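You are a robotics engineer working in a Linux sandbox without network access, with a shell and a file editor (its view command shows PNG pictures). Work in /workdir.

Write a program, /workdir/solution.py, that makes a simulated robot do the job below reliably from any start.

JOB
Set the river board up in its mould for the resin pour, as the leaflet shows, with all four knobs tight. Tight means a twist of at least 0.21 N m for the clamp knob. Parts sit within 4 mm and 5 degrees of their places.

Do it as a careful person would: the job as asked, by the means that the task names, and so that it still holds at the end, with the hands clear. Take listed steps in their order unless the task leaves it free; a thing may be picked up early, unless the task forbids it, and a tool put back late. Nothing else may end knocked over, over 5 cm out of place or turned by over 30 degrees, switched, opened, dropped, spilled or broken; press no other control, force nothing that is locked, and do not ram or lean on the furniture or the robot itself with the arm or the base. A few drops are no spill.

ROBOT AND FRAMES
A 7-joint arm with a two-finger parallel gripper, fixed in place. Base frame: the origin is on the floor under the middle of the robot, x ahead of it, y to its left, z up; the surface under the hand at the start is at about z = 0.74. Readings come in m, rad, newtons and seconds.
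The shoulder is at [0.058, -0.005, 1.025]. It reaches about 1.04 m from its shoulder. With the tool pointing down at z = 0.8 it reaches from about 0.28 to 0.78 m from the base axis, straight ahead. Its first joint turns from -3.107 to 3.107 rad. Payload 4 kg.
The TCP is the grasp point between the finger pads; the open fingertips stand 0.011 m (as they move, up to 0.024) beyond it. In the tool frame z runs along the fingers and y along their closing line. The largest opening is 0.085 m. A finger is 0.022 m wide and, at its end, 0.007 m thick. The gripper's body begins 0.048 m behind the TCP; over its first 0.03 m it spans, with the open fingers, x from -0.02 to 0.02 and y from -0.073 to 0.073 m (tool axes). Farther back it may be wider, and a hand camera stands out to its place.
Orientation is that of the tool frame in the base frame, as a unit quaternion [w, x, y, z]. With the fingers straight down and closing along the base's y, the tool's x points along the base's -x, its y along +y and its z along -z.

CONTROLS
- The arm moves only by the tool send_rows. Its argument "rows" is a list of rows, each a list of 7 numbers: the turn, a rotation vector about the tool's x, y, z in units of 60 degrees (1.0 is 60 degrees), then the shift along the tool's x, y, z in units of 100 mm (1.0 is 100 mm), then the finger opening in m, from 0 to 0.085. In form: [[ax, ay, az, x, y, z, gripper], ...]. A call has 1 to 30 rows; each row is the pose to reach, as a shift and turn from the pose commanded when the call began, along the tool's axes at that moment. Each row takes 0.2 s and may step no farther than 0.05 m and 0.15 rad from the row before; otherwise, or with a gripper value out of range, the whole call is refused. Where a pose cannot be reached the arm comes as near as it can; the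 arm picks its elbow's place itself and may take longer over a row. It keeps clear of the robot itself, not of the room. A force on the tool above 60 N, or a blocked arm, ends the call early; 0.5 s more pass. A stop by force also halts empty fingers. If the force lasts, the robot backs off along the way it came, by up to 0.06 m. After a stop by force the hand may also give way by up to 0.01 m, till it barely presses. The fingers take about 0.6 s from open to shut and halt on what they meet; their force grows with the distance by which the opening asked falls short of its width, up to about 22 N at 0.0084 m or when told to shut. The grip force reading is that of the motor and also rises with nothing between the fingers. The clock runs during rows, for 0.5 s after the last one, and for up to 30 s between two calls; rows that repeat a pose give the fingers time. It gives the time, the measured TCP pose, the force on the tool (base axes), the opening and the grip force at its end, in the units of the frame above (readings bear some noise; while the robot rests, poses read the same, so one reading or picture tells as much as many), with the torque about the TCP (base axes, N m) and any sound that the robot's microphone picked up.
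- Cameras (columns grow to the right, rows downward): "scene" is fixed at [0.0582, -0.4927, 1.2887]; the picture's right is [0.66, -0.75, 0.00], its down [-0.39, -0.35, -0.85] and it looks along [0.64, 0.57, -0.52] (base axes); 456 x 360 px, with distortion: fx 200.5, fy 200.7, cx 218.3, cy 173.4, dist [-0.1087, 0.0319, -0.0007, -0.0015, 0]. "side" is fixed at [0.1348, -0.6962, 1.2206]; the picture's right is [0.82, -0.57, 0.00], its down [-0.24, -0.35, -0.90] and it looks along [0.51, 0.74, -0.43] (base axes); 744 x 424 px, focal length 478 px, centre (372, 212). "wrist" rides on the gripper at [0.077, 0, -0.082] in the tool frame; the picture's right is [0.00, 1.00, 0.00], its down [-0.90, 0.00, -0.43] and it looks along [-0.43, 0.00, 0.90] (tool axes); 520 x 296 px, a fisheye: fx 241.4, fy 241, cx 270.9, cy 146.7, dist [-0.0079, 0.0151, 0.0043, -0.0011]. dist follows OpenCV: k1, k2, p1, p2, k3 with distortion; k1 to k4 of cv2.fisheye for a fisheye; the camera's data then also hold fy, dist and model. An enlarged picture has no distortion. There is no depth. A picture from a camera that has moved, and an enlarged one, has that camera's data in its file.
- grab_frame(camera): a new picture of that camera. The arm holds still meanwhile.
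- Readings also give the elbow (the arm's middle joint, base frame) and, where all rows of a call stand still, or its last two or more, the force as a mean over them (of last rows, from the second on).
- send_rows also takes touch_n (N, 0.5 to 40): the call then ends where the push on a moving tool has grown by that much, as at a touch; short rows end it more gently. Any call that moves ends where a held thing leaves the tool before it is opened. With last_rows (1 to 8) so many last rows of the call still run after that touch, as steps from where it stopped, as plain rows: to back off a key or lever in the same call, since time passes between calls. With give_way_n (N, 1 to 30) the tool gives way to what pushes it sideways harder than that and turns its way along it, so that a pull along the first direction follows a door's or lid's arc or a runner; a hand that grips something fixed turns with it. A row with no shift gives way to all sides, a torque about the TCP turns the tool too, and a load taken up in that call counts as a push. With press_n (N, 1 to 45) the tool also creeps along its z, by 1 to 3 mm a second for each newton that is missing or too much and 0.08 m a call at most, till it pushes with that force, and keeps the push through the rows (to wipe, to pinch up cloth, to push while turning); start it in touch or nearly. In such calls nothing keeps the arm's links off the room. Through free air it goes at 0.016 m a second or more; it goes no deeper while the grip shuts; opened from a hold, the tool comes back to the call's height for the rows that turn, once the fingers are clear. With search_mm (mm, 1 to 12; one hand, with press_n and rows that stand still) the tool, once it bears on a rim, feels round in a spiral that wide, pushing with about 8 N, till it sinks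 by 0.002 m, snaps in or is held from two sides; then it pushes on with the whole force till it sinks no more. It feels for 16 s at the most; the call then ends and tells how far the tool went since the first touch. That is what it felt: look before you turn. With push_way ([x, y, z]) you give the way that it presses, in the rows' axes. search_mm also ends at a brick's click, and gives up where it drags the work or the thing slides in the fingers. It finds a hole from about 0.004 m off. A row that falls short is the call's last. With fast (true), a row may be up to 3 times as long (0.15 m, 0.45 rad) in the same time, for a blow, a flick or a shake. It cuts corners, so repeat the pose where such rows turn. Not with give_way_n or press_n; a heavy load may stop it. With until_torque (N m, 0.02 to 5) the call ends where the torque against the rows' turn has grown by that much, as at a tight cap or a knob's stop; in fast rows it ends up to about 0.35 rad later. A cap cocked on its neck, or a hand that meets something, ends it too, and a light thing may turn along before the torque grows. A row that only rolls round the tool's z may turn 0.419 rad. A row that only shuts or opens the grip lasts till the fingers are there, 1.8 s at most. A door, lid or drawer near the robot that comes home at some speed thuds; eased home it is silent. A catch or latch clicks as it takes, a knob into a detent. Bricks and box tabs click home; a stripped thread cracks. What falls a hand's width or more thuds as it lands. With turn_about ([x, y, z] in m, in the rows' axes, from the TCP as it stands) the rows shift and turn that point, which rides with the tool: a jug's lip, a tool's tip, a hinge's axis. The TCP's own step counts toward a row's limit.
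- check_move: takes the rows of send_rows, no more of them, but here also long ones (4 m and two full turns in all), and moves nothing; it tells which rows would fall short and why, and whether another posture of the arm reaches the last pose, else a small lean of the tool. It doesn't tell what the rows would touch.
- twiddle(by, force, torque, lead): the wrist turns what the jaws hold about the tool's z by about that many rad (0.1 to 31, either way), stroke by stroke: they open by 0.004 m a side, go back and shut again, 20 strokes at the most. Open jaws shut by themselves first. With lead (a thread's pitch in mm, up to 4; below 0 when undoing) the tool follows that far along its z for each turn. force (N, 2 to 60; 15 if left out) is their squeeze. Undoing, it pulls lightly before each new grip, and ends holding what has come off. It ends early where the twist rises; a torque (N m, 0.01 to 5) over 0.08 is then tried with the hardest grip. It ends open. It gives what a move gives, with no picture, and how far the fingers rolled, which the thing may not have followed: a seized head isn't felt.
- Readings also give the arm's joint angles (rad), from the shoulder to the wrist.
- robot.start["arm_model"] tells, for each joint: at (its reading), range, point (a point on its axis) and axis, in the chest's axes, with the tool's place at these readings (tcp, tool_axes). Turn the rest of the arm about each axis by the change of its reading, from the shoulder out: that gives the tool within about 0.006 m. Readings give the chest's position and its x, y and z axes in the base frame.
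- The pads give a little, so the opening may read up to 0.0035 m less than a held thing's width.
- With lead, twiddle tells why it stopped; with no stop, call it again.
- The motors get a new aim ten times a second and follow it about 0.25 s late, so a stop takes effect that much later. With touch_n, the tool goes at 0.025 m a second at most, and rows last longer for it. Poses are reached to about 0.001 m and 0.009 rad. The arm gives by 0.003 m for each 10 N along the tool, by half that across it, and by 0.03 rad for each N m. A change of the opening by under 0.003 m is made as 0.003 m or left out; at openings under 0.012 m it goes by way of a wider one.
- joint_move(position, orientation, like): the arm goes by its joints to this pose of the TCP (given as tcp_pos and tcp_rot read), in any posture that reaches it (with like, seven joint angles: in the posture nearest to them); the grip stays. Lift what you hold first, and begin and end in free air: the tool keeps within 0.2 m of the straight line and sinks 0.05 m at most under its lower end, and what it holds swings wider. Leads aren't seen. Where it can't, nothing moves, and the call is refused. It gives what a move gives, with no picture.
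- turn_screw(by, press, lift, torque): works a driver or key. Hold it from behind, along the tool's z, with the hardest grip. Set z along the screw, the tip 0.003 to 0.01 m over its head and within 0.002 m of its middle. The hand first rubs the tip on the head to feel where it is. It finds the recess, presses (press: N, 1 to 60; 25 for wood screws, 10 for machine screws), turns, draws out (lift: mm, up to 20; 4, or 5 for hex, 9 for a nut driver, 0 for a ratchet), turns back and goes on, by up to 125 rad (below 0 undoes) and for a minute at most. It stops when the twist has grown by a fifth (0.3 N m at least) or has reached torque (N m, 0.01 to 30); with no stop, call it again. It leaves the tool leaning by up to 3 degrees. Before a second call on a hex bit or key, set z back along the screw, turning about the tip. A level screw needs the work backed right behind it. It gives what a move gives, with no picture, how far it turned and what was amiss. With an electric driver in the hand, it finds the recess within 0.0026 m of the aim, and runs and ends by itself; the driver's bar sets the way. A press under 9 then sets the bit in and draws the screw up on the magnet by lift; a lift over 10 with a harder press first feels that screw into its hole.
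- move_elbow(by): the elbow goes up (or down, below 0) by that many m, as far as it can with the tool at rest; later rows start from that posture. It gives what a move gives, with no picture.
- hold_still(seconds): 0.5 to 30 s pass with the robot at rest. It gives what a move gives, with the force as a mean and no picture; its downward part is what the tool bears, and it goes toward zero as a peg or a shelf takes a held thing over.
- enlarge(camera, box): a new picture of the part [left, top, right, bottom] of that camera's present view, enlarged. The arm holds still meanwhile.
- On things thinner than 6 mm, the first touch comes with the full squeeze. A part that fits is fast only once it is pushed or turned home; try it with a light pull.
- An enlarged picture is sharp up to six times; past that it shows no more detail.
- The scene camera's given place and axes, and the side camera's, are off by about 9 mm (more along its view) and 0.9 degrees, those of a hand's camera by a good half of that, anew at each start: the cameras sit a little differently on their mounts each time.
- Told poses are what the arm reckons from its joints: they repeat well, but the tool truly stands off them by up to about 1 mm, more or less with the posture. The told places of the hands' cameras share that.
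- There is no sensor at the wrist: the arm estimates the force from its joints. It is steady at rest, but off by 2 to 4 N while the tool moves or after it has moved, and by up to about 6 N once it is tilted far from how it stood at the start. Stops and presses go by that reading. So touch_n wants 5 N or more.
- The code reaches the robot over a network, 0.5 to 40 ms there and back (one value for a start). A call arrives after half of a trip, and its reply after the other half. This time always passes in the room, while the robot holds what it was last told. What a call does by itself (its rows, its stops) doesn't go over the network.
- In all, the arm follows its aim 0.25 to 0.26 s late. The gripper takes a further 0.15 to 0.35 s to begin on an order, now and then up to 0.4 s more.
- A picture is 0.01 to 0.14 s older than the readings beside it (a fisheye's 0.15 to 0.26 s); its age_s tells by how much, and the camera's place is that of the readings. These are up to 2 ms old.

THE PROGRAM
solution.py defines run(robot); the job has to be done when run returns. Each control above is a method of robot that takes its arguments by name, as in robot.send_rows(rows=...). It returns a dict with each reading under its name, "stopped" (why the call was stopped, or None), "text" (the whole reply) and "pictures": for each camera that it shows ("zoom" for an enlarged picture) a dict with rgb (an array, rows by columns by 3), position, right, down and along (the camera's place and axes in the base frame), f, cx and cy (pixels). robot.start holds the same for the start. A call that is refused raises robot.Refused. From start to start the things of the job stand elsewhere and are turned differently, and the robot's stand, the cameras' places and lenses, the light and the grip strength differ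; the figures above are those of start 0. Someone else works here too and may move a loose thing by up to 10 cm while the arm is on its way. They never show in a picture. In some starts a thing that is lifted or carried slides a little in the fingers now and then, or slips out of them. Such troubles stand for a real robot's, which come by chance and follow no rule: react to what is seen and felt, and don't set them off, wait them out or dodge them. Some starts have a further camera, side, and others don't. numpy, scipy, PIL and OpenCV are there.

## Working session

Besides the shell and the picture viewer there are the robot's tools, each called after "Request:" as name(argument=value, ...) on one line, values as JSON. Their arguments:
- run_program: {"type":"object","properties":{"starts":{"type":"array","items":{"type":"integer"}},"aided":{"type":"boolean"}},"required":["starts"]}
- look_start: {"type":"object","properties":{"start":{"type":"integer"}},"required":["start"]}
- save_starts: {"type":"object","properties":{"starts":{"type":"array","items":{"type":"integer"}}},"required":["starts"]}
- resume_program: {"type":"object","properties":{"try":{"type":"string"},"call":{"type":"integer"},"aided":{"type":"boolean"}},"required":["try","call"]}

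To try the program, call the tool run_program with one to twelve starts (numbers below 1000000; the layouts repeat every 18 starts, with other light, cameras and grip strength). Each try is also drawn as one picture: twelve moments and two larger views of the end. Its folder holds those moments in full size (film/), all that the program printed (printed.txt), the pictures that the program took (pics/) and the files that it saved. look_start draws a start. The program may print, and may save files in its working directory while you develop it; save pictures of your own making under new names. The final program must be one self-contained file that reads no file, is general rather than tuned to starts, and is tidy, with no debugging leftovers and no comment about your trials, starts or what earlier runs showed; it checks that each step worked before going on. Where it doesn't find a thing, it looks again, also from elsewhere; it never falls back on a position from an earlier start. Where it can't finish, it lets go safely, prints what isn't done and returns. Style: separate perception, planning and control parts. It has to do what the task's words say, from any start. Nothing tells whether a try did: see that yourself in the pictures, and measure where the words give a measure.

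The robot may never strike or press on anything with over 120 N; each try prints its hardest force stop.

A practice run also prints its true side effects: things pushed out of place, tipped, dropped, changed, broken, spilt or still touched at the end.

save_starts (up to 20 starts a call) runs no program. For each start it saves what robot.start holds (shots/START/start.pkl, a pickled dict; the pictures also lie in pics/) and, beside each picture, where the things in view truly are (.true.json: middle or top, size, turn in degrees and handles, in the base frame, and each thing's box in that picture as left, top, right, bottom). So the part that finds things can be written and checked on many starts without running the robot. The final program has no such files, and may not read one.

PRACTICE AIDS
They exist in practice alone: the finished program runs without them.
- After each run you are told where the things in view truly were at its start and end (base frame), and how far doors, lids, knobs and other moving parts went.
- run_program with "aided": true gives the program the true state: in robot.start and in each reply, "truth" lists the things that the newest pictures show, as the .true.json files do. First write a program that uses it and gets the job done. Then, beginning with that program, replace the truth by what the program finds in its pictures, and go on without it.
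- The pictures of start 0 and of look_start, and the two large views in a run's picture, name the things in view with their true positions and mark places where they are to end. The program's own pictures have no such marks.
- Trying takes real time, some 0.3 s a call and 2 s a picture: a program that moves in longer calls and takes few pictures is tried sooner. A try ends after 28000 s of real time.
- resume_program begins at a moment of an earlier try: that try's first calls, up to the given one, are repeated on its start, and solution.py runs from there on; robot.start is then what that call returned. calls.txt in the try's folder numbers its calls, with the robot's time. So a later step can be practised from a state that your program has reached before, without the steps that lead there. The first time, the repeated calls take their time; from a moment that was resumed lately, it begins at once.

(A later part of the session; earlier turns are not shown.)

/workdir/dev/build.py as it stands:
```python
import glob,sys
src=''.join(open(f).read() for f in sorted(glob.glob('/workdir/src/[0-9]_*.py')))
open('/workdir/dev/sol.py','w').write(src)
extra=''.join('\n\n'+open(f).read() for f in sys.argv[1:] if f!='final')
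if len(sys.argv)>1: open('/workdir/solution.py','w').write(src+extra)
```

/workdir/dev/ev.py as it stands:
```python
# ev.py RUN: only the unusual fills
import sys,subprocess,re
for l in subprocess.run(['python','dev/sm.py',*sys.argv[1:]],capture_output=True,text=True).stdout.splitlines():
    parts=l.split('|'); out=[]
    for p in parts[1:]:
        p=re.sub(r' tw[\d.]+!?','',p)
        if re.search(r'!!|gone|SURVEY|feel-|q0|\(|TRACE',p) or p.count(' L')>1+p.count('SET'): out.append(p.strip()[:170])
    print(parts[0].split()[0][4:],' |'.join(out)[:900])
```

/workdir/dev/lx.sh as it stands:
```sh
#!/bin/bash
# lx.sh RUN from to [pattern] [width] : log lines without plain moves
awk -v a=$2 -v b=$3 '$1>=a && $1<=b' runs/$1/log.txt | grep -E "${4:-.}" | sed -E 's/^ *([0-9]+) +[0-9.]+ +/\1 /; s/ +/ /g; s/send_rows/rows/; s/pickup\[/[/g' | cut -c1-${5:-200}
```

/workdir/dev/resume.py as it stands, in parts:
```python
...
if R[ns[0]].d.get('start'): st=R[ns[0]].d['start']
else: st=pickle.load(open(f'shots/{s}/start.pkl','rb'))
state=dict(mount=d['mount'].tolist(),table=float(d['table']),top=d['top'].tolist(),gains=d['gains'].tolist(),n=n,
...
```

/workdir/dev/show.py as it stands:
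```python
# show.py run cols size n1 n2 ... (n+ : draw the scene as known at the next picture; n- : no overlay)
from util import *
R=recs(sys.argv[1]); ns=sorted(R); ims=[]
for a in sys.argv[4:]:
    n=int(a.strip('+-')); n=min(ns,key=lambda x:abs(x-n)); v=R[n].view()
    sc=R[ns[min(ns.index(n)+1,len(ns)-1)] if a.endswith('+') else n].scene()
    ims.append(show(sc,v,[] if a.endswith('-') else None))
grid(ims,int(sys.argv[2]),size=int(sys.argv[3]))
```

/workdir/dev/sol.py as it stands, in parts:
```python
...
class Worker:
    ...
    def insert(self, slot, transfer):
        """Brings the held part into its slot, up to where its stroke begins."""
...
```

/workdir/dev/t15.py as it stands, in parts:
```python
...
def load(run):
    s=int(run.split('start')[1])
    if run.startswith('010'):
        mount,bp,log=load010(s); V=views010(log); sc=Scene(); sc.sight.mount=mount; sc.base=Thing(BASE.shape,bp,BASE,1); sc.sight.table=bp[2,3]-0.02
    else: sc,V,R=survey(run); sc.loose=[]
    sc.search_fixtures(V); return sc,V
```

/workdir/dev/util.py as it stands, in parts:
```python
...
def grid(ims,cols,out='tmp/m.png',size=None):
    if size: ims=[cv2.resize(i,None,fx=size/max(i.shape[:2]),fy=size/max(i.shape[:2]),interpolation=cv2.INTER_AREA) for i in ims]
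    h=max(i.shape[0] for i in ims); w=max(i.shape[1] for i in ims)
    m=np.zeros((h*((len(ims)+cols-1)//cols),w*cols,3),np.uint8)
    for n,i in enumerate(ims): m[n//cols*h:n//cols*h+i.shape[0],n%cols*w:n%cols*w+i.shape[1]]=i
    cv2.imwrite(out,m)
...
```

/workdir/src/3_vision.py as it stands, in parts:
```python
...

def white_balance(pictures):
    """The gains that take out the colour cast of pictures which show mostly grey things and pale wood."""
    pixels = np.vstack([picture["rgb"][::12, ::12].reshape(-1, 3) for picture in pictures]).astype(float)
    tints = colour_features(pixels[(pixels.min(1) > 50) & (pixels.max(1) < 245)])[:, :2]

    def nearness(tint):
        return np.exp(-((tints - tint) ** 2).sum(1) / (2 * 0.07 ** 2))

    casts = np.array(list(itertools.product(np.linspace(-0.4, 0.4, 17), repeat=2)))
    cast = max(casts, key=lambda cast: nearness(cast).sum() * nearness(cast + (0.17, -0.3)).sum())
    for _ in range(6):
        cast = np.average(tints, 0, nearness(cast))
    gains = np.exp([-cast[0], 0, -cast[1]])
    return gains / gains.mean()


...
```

Request:
save_starts(starts=[1800,1818,1836,1854,1872,1890,1908,1926,1944,1962,1980,1998,2016,2034,2052,2070,2088,2106,2124,2142])

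```text
shots/1800: start.pkl, pics/000_scene.true.json, pics/000_wrist.true.json, pics/000_side.true.json
shots/1818: start.pkl, pics/000_scene.true.json, pics/000_wrist.true.json, pics/000_side.true.json
shots/1836: start.pkl, pics/000_scene.true.json, pics/000_wrist.true.json, pics/000_side.true.json
shots/1854: start.pkl, pics/000_scene.true.json, pics/000_wrist.true.json, pics/000_side.true.json
shots/1872: start.pkl, pics/000_scene.true.json, pics/000_wrist.true.json, pics/000_side.true.json
shots/1890: start.pkl, pics/000_scene.true.json, pics/000_wrist.true.json, pics/000_side.true.json
shots/1908: start.pkl, pics/000_scene.true.json, pics/000_wrist.true.json, pics/000_side.true.json
shots/1926: start.pkl, pics/000_scene.true.json, pics/000_wrist.true.json, pics/000_side.true.json
shots/1944: start.pkl, pics/000_scene.true.json, pics/000_wrist.true.json, pics/000_side.true.json
shots/1962: start.pkl, pics/000_scene.true.json, pics/000_wrist.true.json, pics/000_side.true.json
shots/1980: start.pkl, pics/000_scene.true.json, pics/000_wrist.true.json, pics/000_side.true.json
shots/1998: start.pkl, pics/000_scene.true.json, pics/000_wrist.true.json, pics/000_side.true.json
shots/2016: start.pkl, pics/000_scene.true.json, pics/000_wrist.true.json, pics/000_side.true.json
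shots/2034: start.pkl, pics/000_scene.true.json, pics/000_wrist.true.json, pics/000_side.true.json
shots/2052: start.pkl, pics/000_scene.true.json, pics/000_wrist.true.json, pics/000_side.true.json
shots/2070: start.pkl, pics/000_scene.true.json, pics/000_wrist.true.json, pics/000_side.true.json
shots/2088: start.pkl, pics/000_scene.true.json, pics/000_wrist.true.json, pics/000_side.true.json
shots/2106: start.pkl, pics/000_scene.true.json, pics/000_wrist.true.json, pics/000_side.true.json
shots/2124: start.pkl, pics/000_scene.true.json, pics/000_wrist.true.json, pics/000_side.true.json
shots/2142: start.pkl, pics/000_scene.true.json, pics/000_wrist.true.json, pics/000_side.true.json
```

```bash
cd /workdir && cat > tmp/var.py <<'E'
import sys; sys.path.insert(0,'dev')
from util import *
ims=[]
for s in sys.argv[1:]:
    st=pickle.load(open(f'shots/{s}/start.pkl','rb')); p=st['pictures']['wrist']; im=p['rgb']
    g=white_balance([p]); cast=-np.log(g/g[1])[[0,2]]
    gr=im.astype(np.float32).mean(2); res=gr-cv2.medianBlur(gr,3); noise=np.percentile(np.abs(cv2.Laplacian(gr,cv2.CV_32F,ksize=1)),50)/3
    b=lambda k:np.percentile(np.hypot(cv2.Sobel(cv2.GaussianBlur(gr,(0,0),k),cv2.CV_32F,1,0),cv2.Sobel(cv2.GaussianBlur(gr,(0,0),k),cv2.CV_32F,0,1)),99.5)
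    print(s,'c%.2f,%.2f b%.0f s%.0f%% n%.1f sh%.2f'%(*cast,np.median(gr),(im.max(2)>=253).mean()*100,noise,b(0.4)/b(2)),end=' | ')
    im=im[...,::-1].copy(); cv2.putText(im,s,(5,30),0,1,(0,0,255),2); ims.append(im)
grid(ims,5,size=300)
E
python tmp/var.py $(seq 1800 18 2142) | fold -w 200
```

```text
1800 c0.08,-0.10 b125 s0% n1.8 sh2.43 | 1818 c0.03,-0.03 b118 s1% n0.7 sh1.85 | 1836 c-0.04,0.02 b135 s6% n1.2 sh2.26 | 1854 c-0.01,0.02 b142 s0% n1.0 sh1.82 | 1872 c0.03,-0.08 b129 s3% n0.9 sh1.99 | 
1890 c0.01,0.00 b101 s0% n1.0 sh2.29 | 1908 c0.05,-0.04 b143 s2% n1.3 sh2.05 | 1926 c0.05,-0.03 b121 s0% n1.8 sh2.36 | 1944 c-0.01,0.01 b146 s4% n2.0 sh2.32 | 1962 c0.01,-0.03 b140 s5% n0.8 sh2.20 | 1
980 c0.04,-0.05 b122 s0% n1.1 sh2.01 | 1998 c-0.06,0.02 b104 s0% n1.7 sh1.74 | 2016 c0.02,-0.04 b152 s14% n1.6 sh2.20 | 2034 c0.05,-0.06 b152 s10% n1.2 sh2.31 | 2052 c0.05,-0.04 b135 s8% n1.0 sh2.16 |
 2070 c0.02,-0.05 b115 s0% n1.7 sh2.28 | 2088 c0.06,-0.09 b149 s14% n1.2 sh1.77 | 2106 c-0.05,0.02 b127 s0% n0.9 sh2.54 | 2124 c0.02,-0.05 b132 s5% n1.8 sh2.17 | 2142 c0.01,-0.01 b143 s1% n1.3 sh2.06 
| 
```

View /workdir/tmp/m.png

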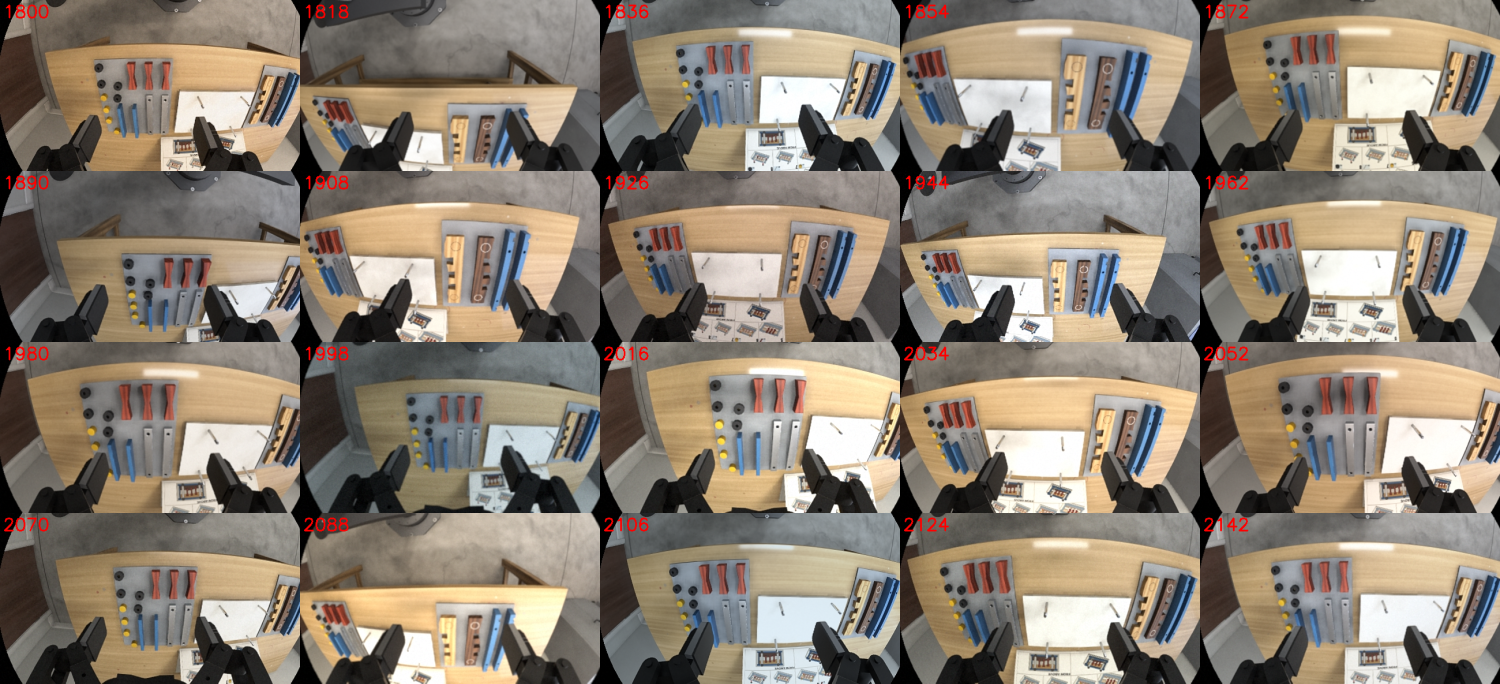

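Request:
save_starts(starts=[3000,3001,3002,3003,3004,3005,3006,3007,3008,3009,3010,3011,3012,3013,3014,3015,3016,3017,3018,3019])

```text
shots/3000: start.pkl, pics/000_scene.true.json, pics/000_wrist.true.json, pics/000_side.true.json
shots/3001: start.pkl, pics/000_scene.true.json, pics/000_wrist.true.json, pics/000_side.true.json
shots/3002: start.pkl, pics/000_scene.true.json, pics/000_wrist.true.json, pics/000_side.true.json
shots/3003: start.pkl, pics/000_scene.true.json, pics/000_wrist.true.json, pics/000_side.true.json
shots/3004: start.pkl, pics/000_scene.true.json, pics/000_wrist.true.json, pics/000_side.true.json
shots/3005: start.pkl, pics/000_scene.true.json, pics/000_wrist.true.json, pics/000_side.true.json
shots/3006: start.pkl, pics/000_scene.true.json, pics/000_wrist.true.json, pics/000_side.true.json
shots/3007: start.pkl, pics/000_scene.true.json, pics/000_wrist.true.json, pics/000_side.true.json
shots/3008: start.pkl, pics/000_scene.true.json, pics/000_wrist.true.json, pics/000_side.true.json
shots/3009: start.pkl, pics/000_scene.true.json, pics/000_wrist.true.json, pics/000_side.true.json
shots/3010: start.pkl, pics/000_scene.true.json, pics/000_wrist.true.json, pics/000_side.true.json
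shots/3011: start.pkl, pics/000_scene.true.json, pics/000_wrist.true.json, pics/000_side.true.json
shots/3012: start.pkl, pics/000_scene.true.json, pics/000_wrist.true.json, pics/000_side.true.json
shots/3013: start.pkl, pics/000_scene.true.json, pics/000_wrist.true.json, pics/000_side.true.json
shots/3014: start.pkl, pics/000_scene.true.json, pics/000_wrist.true.json, pics/000_side.true.json
shots/3015: start.pkl, pics/000_scene.true.json, pics/000_wrist.true.json, pics/000_side.true.json
shots/3016: start.pkl, pics/000_scene.true.json, pics/000_wrist.true.json, pics/000_side.true.json
shots/3017: start.pkl, pics/000_scene.true.json, pics/000_wrist.true.json, pics/000_side.true.json
shots/3018: start.pkl, pics/000_scene.true.json, pics/000_wrist.true.json, pics/000_side.true.json
shots/3019: start.pkl, pics/000_scene.true.json, pics/000_wrist.true.json, pics/000_side.true.json
```

Request:
save_starts(starts=[3020,3021,3022,3023,3024,3025,3026,3027,3028,3029,3030,3031,3032,3033,3034,3035,3036,3037,3038,3039])

```text
shots/3020: start.pkl, pics/000_scene.true.json, pics/000_wrist.true.json, pics/000_side.true.json
shots/3021: start.pkl, pics/000_scene.true.json, pics/000_wrist.true.json, pics/000_side.true.json
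shots/3022: start.pkl, pics/000_scene.true.json, pics/000_wrist.true.json, pics/000_side.true.json
shots/3023: start.pkl, pics/000_scene.true.json, pics/000_wrist.true.json, pics/000_side.true.json
shots/3024: start.pkl, pics/000_scene.true.json, pics/000_wrist.true.json, pics/000_side.true.json
shots/3025: start.pkl, pics/000_scene.true.json, pics/000_wrist.true.json, pics/000_side.true.json
shots/3026: start.pkl, pics/000_scene.true.json, pics/000_wrist.true.json, pics/000_side.true.json
shots/3027: start.pkl, pics/000_scene.true.json, pics/000_wrist.true.json, pics/000_side.true.json
shots/3028: start.pkl, pics/000_scene.true.json, pics/000_wrist.true.json, pics/000_side.true.json
shots/3029: start.pkl, pics/000_scene.true.json, pics/000_wrist.true.json, pics/000_side.true.json
shots/3030: start.pkl, pics/000_scene.true.json, pics/000_wrist.true.json, pics/000_side.true.json
shots/3031: start.pkl, pics/000_scene.true.json, pics/000_wrist.true.json, pics/000_side.true.json
shots/3032: start.pkl, pics/000_scene.true.json, pics/000_wrist.true.json, pics/000_side.true.json
shots/3033: start.pkl, pics/000_scene.true.json, pics/000_wrist.true.json, pics/000_side.true.json
shots/3034: start.pkl, pics/000_scene.true.json, pics/000_wrist.true.json, pics/000_side.true.json
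shots/3035: start.pkl, pics/000_scene.true.json, pics/000_wrist.true.json, pics/000_side.true.json
shots/3036: start.pkl, pics/000_scene.true.json, pics/000_wrist.true.json, pics/000_side.true.json
shots/3037: start.pkl, pics/000_scene.true.json, pics/000_wrist.true.json, pics/000_side.true.json
shots/3038: start.pkl, pics/000_scene.true.json, pics/000_wrist.true.json, pics/000_side.true.json
shots/3039: start.pkl, pics/000_scene.true.json, pics/000_wrist.true.json, pics/000_side.true.json
```

Request:
save_starts(starts=[3040,3041,3042,3043,3044,3045,3046,3047,3048,3049,3050,3051,3052,3053,3054,3055,3056,3057,3058,3059])

```text
shots/3040: start.pkl, pics/000_scene.true.json, pics/000_wrist.true.json, pics/000_side.true.json
shots/3041: start.pkl, pics/000_scene.true.json, pics/000_wrist.true.json, pics/000_side.true.json
shots/3042: start.pkl, pics/000_scene.true.json, pics/000_wrist.true.json, pics/000_side.true.json
shots/3043: start.pkl, pics/000_scene.true.json, pics/000_wrist.true.json, pics/000_side.true.json
shots/3044: start.pkl, pics/000_scene.true.json, pics/000_wrist.true.json, pics/000_side.true.json
shots/3045: start.pkl, pics/000_scene.true.json, pics/000_wrist.true.json, pics/000_side.true.json
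shots/3046: start.pkl, pics/000_scene.true.json, pics/000_wrist.true.json, pics/000_side.true.json
shots/3047: start.pkl, pics/000_scene.true.json, pics/000_wrist.true.json, pics/000_side.true.json
shots/3048: start.pkl, pics/000_scene.true.json, pics/000_wrist.true.json, pics/000_side.true.json
shots/3049: start.pkl, pics/000_scene.true.json, pics/000_wrist.true.json, pics/000_side.true.json
shots/3050: start.pkl, pics/000_scene.true.json, pics/000_wrist.true.json, pics/000_side.true.json
shots/3051: start.pkl, pics/000_scene.true.json, pics/000_wrist.true.json, pics/000_side.true.json
shots/3052: start.pkl, pics/000_scene.true.json, pics/000_wrist.true.json, pics/000_side.true.json
shots/3053: start.pkl, pics/000_scene.true.json, pics/000_wrist.true.json, pics/000_side.true.json
shots/3054: start.pkl, pics/000_scene.true.json, pics/000_wrist.true.json, pics/000_side.true.json
shots/3055: start.pkl, pics/000_scene.true.json, pics/000_wrist.true.json, pics/000_side.true.json
shots/3056: start.pkl, pics/000_scene.true.json, pics/000_wrist.true.json, pics/000_side.true.json
shots/3057: start.pkl, pics/000_scene.true.json, pics/000_wrist.true.json, pics/000_side.true.json
shots/3058: start.pkl, pics/000_scene.true.json, pics/000_wrist.true.json, pics/000_side.true.json
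shots/3059: start.pkl, pics/000_scene.true.json, pics/000_wrist.true.json, pics/000_side.true.json
```

```bash
cd /workdir && python tmp/var.py $(seq 3000 3059) | fold -w 200; python - <<'E'
import cv2
a=cv2.imread('/workdir/runs/028_start1003/film.png'); print(a.shape)
cv2.imwrite('/workdir/tmp/m.png',a[int(a.shape[0]*0.55):])
E
```

```text
3000 c-0.02,0.01 b135 s0% n1.1 sh1.96 | 3001 c0.03,-0.06 b107 s0% n1.1 sh2.44 | 3002 c0.04,-0.09 b139 s1% n0.9 sh2.27 | 3003 c0.06,-0.06 b136 s13% n1.6 sh2.22 | 3004 c0.05,-0.04 b143 s0% n0.8 sh2.24 |
 3005 c0.07,-0.09 b129 s5% n0.7 sh1.79 | 3006 c0.07,-0.07 b121 s5% n1.1 sh1.97 | 3007 c0.01,-0.03 b119 s1% n1.8 sh2.04 | 3008 c0.04,-0.04 b139 s11% n1.8 sh2.54 | 3009 c0.04,-0.03 b169 s15% n1.8 sh2.26
 | 3010 c0.01,-0.03 b134 s3% n1.2 sh2.00 | 3011 c-0.00,-0.01 b136 s0% n1.3 sh2.57 | 3012 c0.04,-0.07 b124 s6% n1.1 sh2.36 | 3013 c0.00,-0.01 b158 s12% n0.9 sh1.92 | 3014 c0.01,0.01 b157 s20% n0.9 sh2.
21 | 3015 c0.00,0.01 b128 s2% n0.9 sh2.44 | 3016 c0.01,-0.07 b120 s7% n0.9 sh2.46 | 3017 c0.09,-0.09 b161 s21% n1.1 sh2.27 | 3018 c0.01,-0.01 b159 s16% n0.9 sh2.14 | 3019 c-0.02,-0.03 b150 s17% n0.9 s
h1.98 | 3020 c-0.01,-0.03 b161 s16% n1.3 sh1.98 | 3021 c0.04,-0.02 b162 s18% n0.9 sh2.17 | 3022 c0.03,-0.02 b142 s0% n1.8 sh1.78 | 3023 c0.03,-0.04 b114 s0% n1.1 sh1.85 | 3024 c0.01,-0.03 b141 s9% n0.
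9 sh1.90 | 3025 c0.06,-0.07 b144 s6% n0.8 sh1.83 | 3026 c0.07,-0.04 b108 s0% n1.1 sh2.00 | 3027 c0.09,-0.09 b124 s1% n1.7 sh2.10 | 3028 c0.03,-0.04 b137 s4% n1.3 sh2.25 | 3029 c-0.00,-0.02 b135 s0% n1
.0 sh2.18 | 3030 c0.04,-0.05 b128 s1% n0.9 sh2.56 | 3031 c0.03,-0.05 b120 s0% n1.6 sh2.22 | 3032 c0.05,-0.05 b124 s4% n1.6 sh2.28 | 3033 c0.01,-0.04 b131 s0% n1.4 sh1.95 | 3034 c-0.01,0.01 b168 s13% n
1.0 sh2.60 | 3035 c0.00,0.00 b129 s0% n1.8 sh2.24 | 3036 c-0.03,0.04 b136 s6% n0.9 sh2.40 | 3037 c0.06,-0.05 b137 s3% n1.7 sh2.26 | 3038 c0.00,-0.03 b115 s1% n1.4 sh1.72 | 3039 c-0.01,0.01 b120 s0% n1
.0 sh1.75 | 3040 c0.07,-0.06 b134 s1% n1.1 sh2.03 | 3041 c0.03,-0.04 b149 s6% n0.9 sh2.04 | 3042 c0.04,-0.03 b131 s0% n1.8 sh2.45 | 3043 c0.01,-0.01 b130 s1% n1.4 sh2.11 | 3044 c0.04,-0.04 b148 s10% n
0.9 sh2.16 | 3045 c0.02,-0.00 b126 s2% n0.9 sh2.30 | 3046 c-0.00,-0.02 b136 s0% n0.8 sh1.92 | 3047 c-0.02,0.00 b147 s10% n0.9 sh2.13 | 3048 c0.02,-0.04 b135 s0% n1.9 sh2.12 | 3049 c0.04,-0.05 b123 s2%
 n1.9 sh2.30 | 3050 c0.00,-0.02 b132 s3% n1.0 sh2.06 | 3051 c0.02,-0.04 b125 s0% n2.0 sh2.30 | 3052 c0.02,-0.03 b166 s18% n0.9 sh2.23 | 3053 c-0.02,-0.01 b103 s0% n1.2 sh2.35 | 3054 c0.01,-0.00 b153 s
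6% n1.7 sh2.35 | 3055 c0.04,-0.07 b114 s8% n1.0 sh2.30 | 3056 c0.02,-0.03 b146 s4% n0.8 sh1.77 | 3057 c0.03,-0.03 b127 s0% n0.9 sh1.99 | 3058 c0.03,-0.05 b136 s6% n1.0 sh1.98 | 3059 c0.03,-0.07 b127 s
0% n1.7 sh2.41 | (1000, 1280, 3)
```

View /workdir/tmp/m.png

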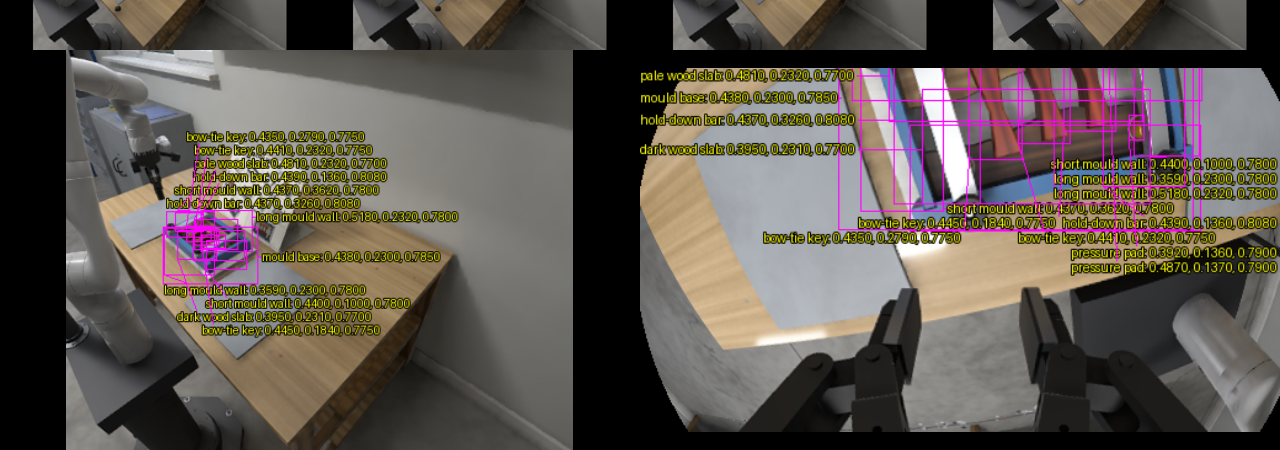

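```bash
cd /workdir && python dev/ev.py 028 | fold -w 220 | cut -c1-220; grep 'find_at slot short' runs/028_start1003/log.txt runs/027_start67/log.txt | cut -c1-70
```

```text
start1001 88 short h105(-1.3 -1.2 p-3) L39 feel- h111(7.5 4.0 p-0) h117(-9.2 1.9 p-1) L27 feel- h124(-3.2 4.8 p-3) h128 L15 feel- h135 h139(7.8 0.5 p6) L10 feel+ h145q0.47 c |153 short h170 L38 feel- h176(1.5 -0.7 p2) h1
80 L0 c |464 bar h481 L14 feel+ h488(-0.1 -1.4 p0) h492 L29 feel+ h498 h502 L29 feel+ h508 c |591 knob h609(-0.7 -1.4 p0) L-0 c |670 knob SET h692 L1 h716 L-0 c738 q0.56
start1002 92 short h110 L23 feel- h117(0.2 -3.1 p16) h121 L1 c |196 dark h214 L16 feel- h220(0.5 -4.5 p0) c c |354 pad gone360 h371 L0 c |383 pad gone389 h400 L0 c |411 pad SURVEY SET h452(-3.5 2.9 p-1) L-3 h474 L-0 c |6
24 knob gone630 !!fill the knob isn't where it was |640 knob gone647 h664 L-0 c
start1003 31 long !!fill the long wall slipped out of the fingers |61 long gone79 SET h111 L1 SET h138q0.00 L2 gone150 h168 L56 feel+ h175 c |183 long !!fill the long wall isn't where it was |193 long gone200 !!fill the 
fingers didn't close on the long wall |215 long SET h233q0.00 L-0 gone245 h267 L2 c |307 short h324 L18 feel- h330(0.5 -2.4 p16) h334 L1 c |346 pale !!fill the pale slab slipped out of the fingers |672 bar h690 L16 feel+
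 h696(-0.3 -1.9 p3) h700(0.5 0.5 p2) L2 c |711 bar h729 L10 feel+ h735(0.1 -1.1 p2) c
start1004 63 long h80 L56 feel- h86 c
start1006 30 long h50(1.7 4.1 p2) L1 c |125 short h142(-0.7 6.3 p-1) L-6 c |255 key h272(0.3 -1.3 p1) L1 c283 q0.36
start1009 94 short gone100 h111 L-1 c |281 key SET h300 L1 SET h325(-1.5 1.3 p5) L-4 h349 L1 c |361 pad h379q0.47 L0 c |418 pad h435q0.44 L0 c |446 pad SET h464(-0.2 0.9 p-2) L-1 SET h487 L2 h510q0.47 L-0 c |553 bar h570
 L17 feel+ h576(-0.1 -1.0 p-3) c |699 knob SURVEY gone727 !!fill the fingers didn't close on the knob |742 knob gone749 SURVEY c776 q0.07 SURVEY SET h818(-0.1 1.5 p-0) L0 h842 L-1 c
start1010 61 long h79 L58 feel+ h85 h89 L2 c |100 short !!fill the short wall slipped out of the fingers |128 short !!fill the short wall slipped out of the fingers |156 short h173 L36 feel+ h179(2.5 -1.9 p7) h183 L1 c |
194 short !!fill the short wall slipped out of the fingers |222 short SET h240 L0 SET h263(-11.6 8.7 p16) L2 h288 L2 c |376 key h393(3.3 4.6 p-11) L16 feel+ h399(-9.7 4.1 p-11) h403(4.8 5.6 p14) L-1 c |784 knob SET h802 
L-0 h825 L-1 c848 q0.58
start1012 
start1013 278 key !!fill the key isn't where it was |288 key gone294 h311 L1 c |406 pad h423(-2.1 0.9 p3) L-0 c c |434 bar h451 L15 feel- h457 c
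start1016 29 long h46(-1.8 3.7 p-3) L0 c |92 short h109 L5 feel- h115 c |284 key !!fill the key isn't where it was |294 key gone301 h319 L0 c |490 bar !!fill the bar slipped out of the fingers |559 bar SET h578q0.00 L0 S
ET h606 L1 h629 L1 c |760 knob h778 L-0 c798 q0.58
start48 90 short h108(-3.1 4.2 p0) L16 feel- h115(2.8 -5.6 p16) h121 L0 c |132 short h149 L20 feel- h155 h161(-0.7 -0.0 p-15) L-2 c |246 key h263(0.3 -0.2 p-3) L0 c |274 key gone280 h291 L0 c |302 key h319 L0 c330 q0.58 
|359 pad h377q0.47 L1 c |501 bar h518 L16 feel- h525 c |652 knob SURVEY SET h692 L0 h715 L-1 c737 q0.52
start63 29 long h49 L58 feel+ h55(-0.1 -0.1 p-1) c |64 long h85 L57 feel- h91 c |100 short h117 L36 feel+ h124(1.3 0.9 p-2) c |233 key h252(0.4 -0.1 p2) L1 c264 q0.56 |348 pad gone354 h365 L-0 c |610 knob SURVEY SET h653
 L3 h677 L0 c
runs/028_start1003/log.txt: 307  577.2   < find_at slot short wall[131
runs/028_start1003/log.txt: 346  641.8   < find_at slot short wall[-13
runs/027_start67/log.txt: 256  473.3   < find_at slot short wall[131. 
runs/027_start67/log.txt: 284  510.8   < find_at slot short wall[-131.
```

```bash
cd /workdir && bash dev/lx.sh 028_start1003 31 270 '<|!|> fill|moved|review|> set_down|> drag' 190 | grep -v 'lower\|moved'; python dev/show.py 028_start1003 4 400 134 138 147 150 200 207 233 245
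```

```text
31 < calibrate -> base(438.3 231.1 760.0 | 90.6 -0.0 0.0)q0.86 
31 < search long wall -> [long wall(486.4 620.9 769.0 | -179.3 -0.0 -0.0)q0.79 long wall(433.2 712.9 749.1 | -0.9 0.0 90.0)q0.67] 13.5s
31 < search pale slab -> [pale slab(396.2 468.8 758.7 | -1.1 0.0 0.0)q0.76] 4.3s
31 < search dark slab -> [dark slab(397.9 553.8 758.9 | -1.1 -0.0 -0.0)q0.80] 5.2s
31 < search bar -> [bar(459.7 -32.3 758.1 | 0.1 0.0 -0.0)q0.69 bar(459.6 23.0 757.1 | 0.1 -0.0 -0.0)q0.69] 3.7s
31 < search short wall -> [short wall(479.8 -87.0 768.8 | 0.1 -0.0 -0.1)q0.76 short wall(479.8 -142.3 768.5 | 0.2 -0.0 -0.1)q0.67] 2.4s
31 < search key -> [key(288.6 -32.3 764.2 | 0.2 0.0 -0.0)q0.81 key(340.8 -86.4 764.3 | 173.9 0.0 0.0)q0.77 key(288.9 22.8 764.3 | -0.1 -0.0 -0.0)q0.70] 2.4s
31 < search pad -> [pad(496.0 -187.1 759.0 | 5.2 0.0 -0.0)q0.76 pad(558.2 -218.5 758.9 | -6.5 -0.0 -0.0)q0.76 pad(430.0 -200.7 759.3 | 2.6 0.0 0.0)q0.69 pad(363.6 -247.8 752.8 | 78.4 -90.0 7
31 < search knob -> [knob(297.5 -217.0 761.0 | -3.2 -0.0 0.0)q0.78 knob(259.8 -141.5 761.8 | 179.9 0.0 0.0)q0.76 knob(319.9 -141.4 761.9 | 0.4 -0.0 -0.0)q0.75 knob(217.3 -245.3 754.5 | 57.5 
31 > fill [slot long wall[ 0. 79.]] 
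37 review [v34 v37] long wall(486.6 621.0 769.2 | -179.2 0.0 -0.2)q0.73 gone [] 0.7s
37 < transfer long wall(486.6 621.0 769.2 | -179.2 0.0 -0.2)q0.73 -> transfer[[(5.0 0.0 18.6 | 0.0 15.0 180.0) w18.0 b26 o40.0 c1.31] goal(517.3 232.0 780.0 | 90.6 -0.0 0.0) o28.0 c1.32] 
47 ! insert the long wall slipped out of the fingers
47 ! fill the long wall slipped out of the fingers
55 < search long wall -> [long wall(496.1 588.7 769.6 | 174.4 0.1 -47.1)q0.89] 18.9s
61 > fill [slot long wall[ 0. 79.]] 
67 review [v64 v67] long wall(496.2 588.6 769.0 | 174.4 0.0 -47.1)q0.86 gone [] 2.8s
67 < staging long wall(496.2 588.6 769.0 | 174.4 0.0 -47.1)q0.86 -> None 
67 < drag long wall(496.2 588.6 769.0 | 174.4 0.0 -47.1)q0.86 -> drag[(495.3 587.3 813.4 | 174.3 1.9 176.8) [-119. 12. 0.]] 
67 > drag [long wall(496.2 588.6 769.0 | 174.4 0.0 -47.1)q0.86 drag[(495.3 587.3 813.4 | 174.3 1.9 176.8) [-119. 12. 0.]]] 
79 < search long wall -> [long wall(467.8 595.2 757.5 | -7.5 -0.0 -90.0)q0.77] 3.6s
79 review [v76 v79] long wall(383.2 606.5 756.8 | 172.5 0.6 -91.8)q0.34 gone [long wall(383.2 606.5 756.8 | 172.5 0.6 -91.8)q0.34] 5.4s
85 review [v82 v85] long wall(467.7 594.9 757.7 | -7.5 -0.0 -90.0)q0.78 gone [] 0.5s
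85 < staging long wall(467.7 594.9 757.7 | -7.5 -0.0 -90.0)q0.78 -> None 5.5s
85 < drag long wall(467.7 594.9 757.7 | -7.5 -0.0 -90.0)q0.78 -> drag[(467.5 594.6 790.9 | -7.5 -0.4 -179.2) [-12. 16. 0.]] 6.2s
85 > drag [long wall(467.7 594.9 757.7 | -7.5 -0.0 -90.0)q0.78 drag[(467.5 594.6 790.9 | -7.5 -0.4 -179.2) [-12. 16. 0.]]] 
97 review [v94 v97] long wall(466.0 604.7 757.9 | -5.7 -0.0 -90.0)q0.80 gone [] 1.0s
97 < staging long wall(466.0 604.7 757.9 | -5.7 -0.0 -90.0)q0.80 -> transfer[[(-79.4 -19.4 0.0 | 135.0 0.0 90.0) w40.0 b10 o45.0 c9.74] goal(480.0 -320.0 890.0 | 180.0 90.0 0.0) o50.0 c14.08
106 > set_down [(480.0 -320.0 890.0 | 180.0 90.0 0.0) 0.0500] 
111 < in_hand -> long wall(-42.9 -0.1 69.8 | -179.9 -45.1 90.1)q0.86 
123 review [v120 v123] long wall(480.5 -319.9 890.3 | 153.7 89.9 -26.2)q0.77 gone [] 1.3s
123 < staging long wall(480.5 -319.9 890.3 | 153.7 89.9 -26.2)q0.77 -> transfer[[(-22.5 0.0 22.5 | 0.0 -45.0 180.0) w18.0 b24 o40.0 c3.96] goal(780.0 -200.0 760.0 | 60.0 0.0 0.0) o28.0 c5.23
133 > set_down [(780.0 -200.0 760.0 | 60.0 0.0 0.0) 0.0280] 
138 < in_hand -> long wall(1.0 0.0 29.9 | 0.2 -45.0 -180.0)q0.31 1.5s
150 < search long wall -> [long wall(810.5 -146.4 760.7 | 60.0 -0.0 0.1)q0.88] 
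150 review [v146 v150] long wall(780.9 -197.6 760.3 | -120.0 0.0 -0.1)q0.31 gone [long wall(780.9 -197.6 760.3 | -120.0 0.0 -0.1)q0.31] 1.5s
156 review [v153 v156] long wall(810.3 -146.7 760.8 | 59.9 -0.0 0.1)q0.88 gone [] 0.7s
156 < transfer long wall(810.3 -146.7 760.8 | 59.9 -0.0 0.1)q0.88 -> transfer[[(-20.0 1.2 19.2 | 0.0 0.0 174.0) w18.0 b25 o40.0 c1.74] goal(517.3 232.0 780.0 | 90.6 -0.0 0.0) o28.0 c1.76] 
168 < in_hand -> long wall(19.4 -0.2 19.1 | -0.1 0.3 180.0)q0.92 
175 < in_hand -> long wall(19.3 0.2 18.0 | 0.1 0.8 -180.0)q0.86 
183 < find_at slot long wall[ 0. 79.] -> long wall(517.2 231.7 781.2 | 90.9 -0.0 -0.0)q0.80 
183 > fill [slot long wall[ 0. -79.]] 
189 review [v186 v189] long wall(433.2 712.4 749.6 | 179.1 -0.0 -90.0)q0.80 gone [] 0.4s
189 < staging long wall(433.2 712.4 749.6 | 179.1 -0.0 -90.0)q0.80 -> transfer[[(1.1 -21.1 1.0 | -135.0 0.0 93.0) w40.0 b8 o54.0 c7.96] goal(480.0 -320.0 890.0 | -150.0 -90.0 0.0) o50.0 c12.
193 ! pick the long wall isn't where it was
193 ! fill the long wall isn't where it was
193 > fill [slot long wall[ 0. -79.]] 
200 < search long wall -> [long wall(505.8 773.5 750.1 | 178.9 0.1 90.0)q0.65] 1.9s
200 review [v197 v200] long wall(433.5 708.1 749.1 | 179.4 0.0 -90.1)q0.04 gone [long wall(433.5 708.1 749.1 | 179.4 0.0 -90.1)q0.04] 3.1s
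206 review [v203 v206] long wall(504.7 773.0 749.6 | 179.0 0.0 89.9)q0.72 gone [] 0.6s
206 < staging long wall(504.7 773.0 749.6 | 179.0 0.0 89.9)q0.72 -> transfer[[(20.7 20.7 -4.8 | 135.0 0.0 -75.0) w40.0 b7 o54.0 c8.43] goal(480.0 -320.0 890.0 | 0.0 -90.0 0.0) o50.0 c12.60] 
213 ! pick the fingers didn't close on the long wall
213 ! fill the fingers didn't close on the long wall
215 > fill [slot long wall[ 0. -79.]] 
221 review [v218 v221] long wall(505.2 772.8 750.0 | 179.1 0.1 90.0)q0.64 gone [] 0.7s
221 < staging long wall(505.2 772.8 750.0 | 179.1 0.1 90.0)q0.64 -> transfer[[(20.7 20.7 -4.8 | 135.0 0.0 -75.0) w40.0 b7 o54.0 c8.26] goal(480.0 -320.0 890.0 | 0.0 -90.0 0.0) o50.0 c12.43] 
229 > set_down [(480.0 -320.0 890.0 | 0.0 -90.0 0.0) 0.0500] 
233 < in_hand -> long wall(-0.2 -0.3 30.2 | 179.8 45.0 -90.0)q0.05 1.8s
245 < search long wall -> [long wall(409.3 -340.0 760.0 | 11.4 0.0 -0.0)q0.84] 
245 review [v242 v245] long wall(481.5 -323.9 889.9 | -78.2 -90.0 78.6)q0.02 gone [long wall(481.5 -323.9 889.9 | -78.2 -90.0 78.6)q0.02] 2.0s
253 review [v249 v253] long wall(410.3 -340.0 761.2 | 11.5 0.0 0.1)q0.75 gone [] 1.1s
253 < transfer long wall(410.3 -340.0 761.2 | 11.5 0.0 0.1)q0.75 -> transfer[[(-0.0 0.0 24.3 | 180.0 0.0 180.0) w18.0 b20 o40.0 c0.25] goal(359.0 230.1 780.1 | -89.3 0.0 -0.0) o28.0 c0.33] 
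267 < in_hand -> long wall(-0.4 0.1 25.1 | 179.9 0.2 180.0)q0.85 
```

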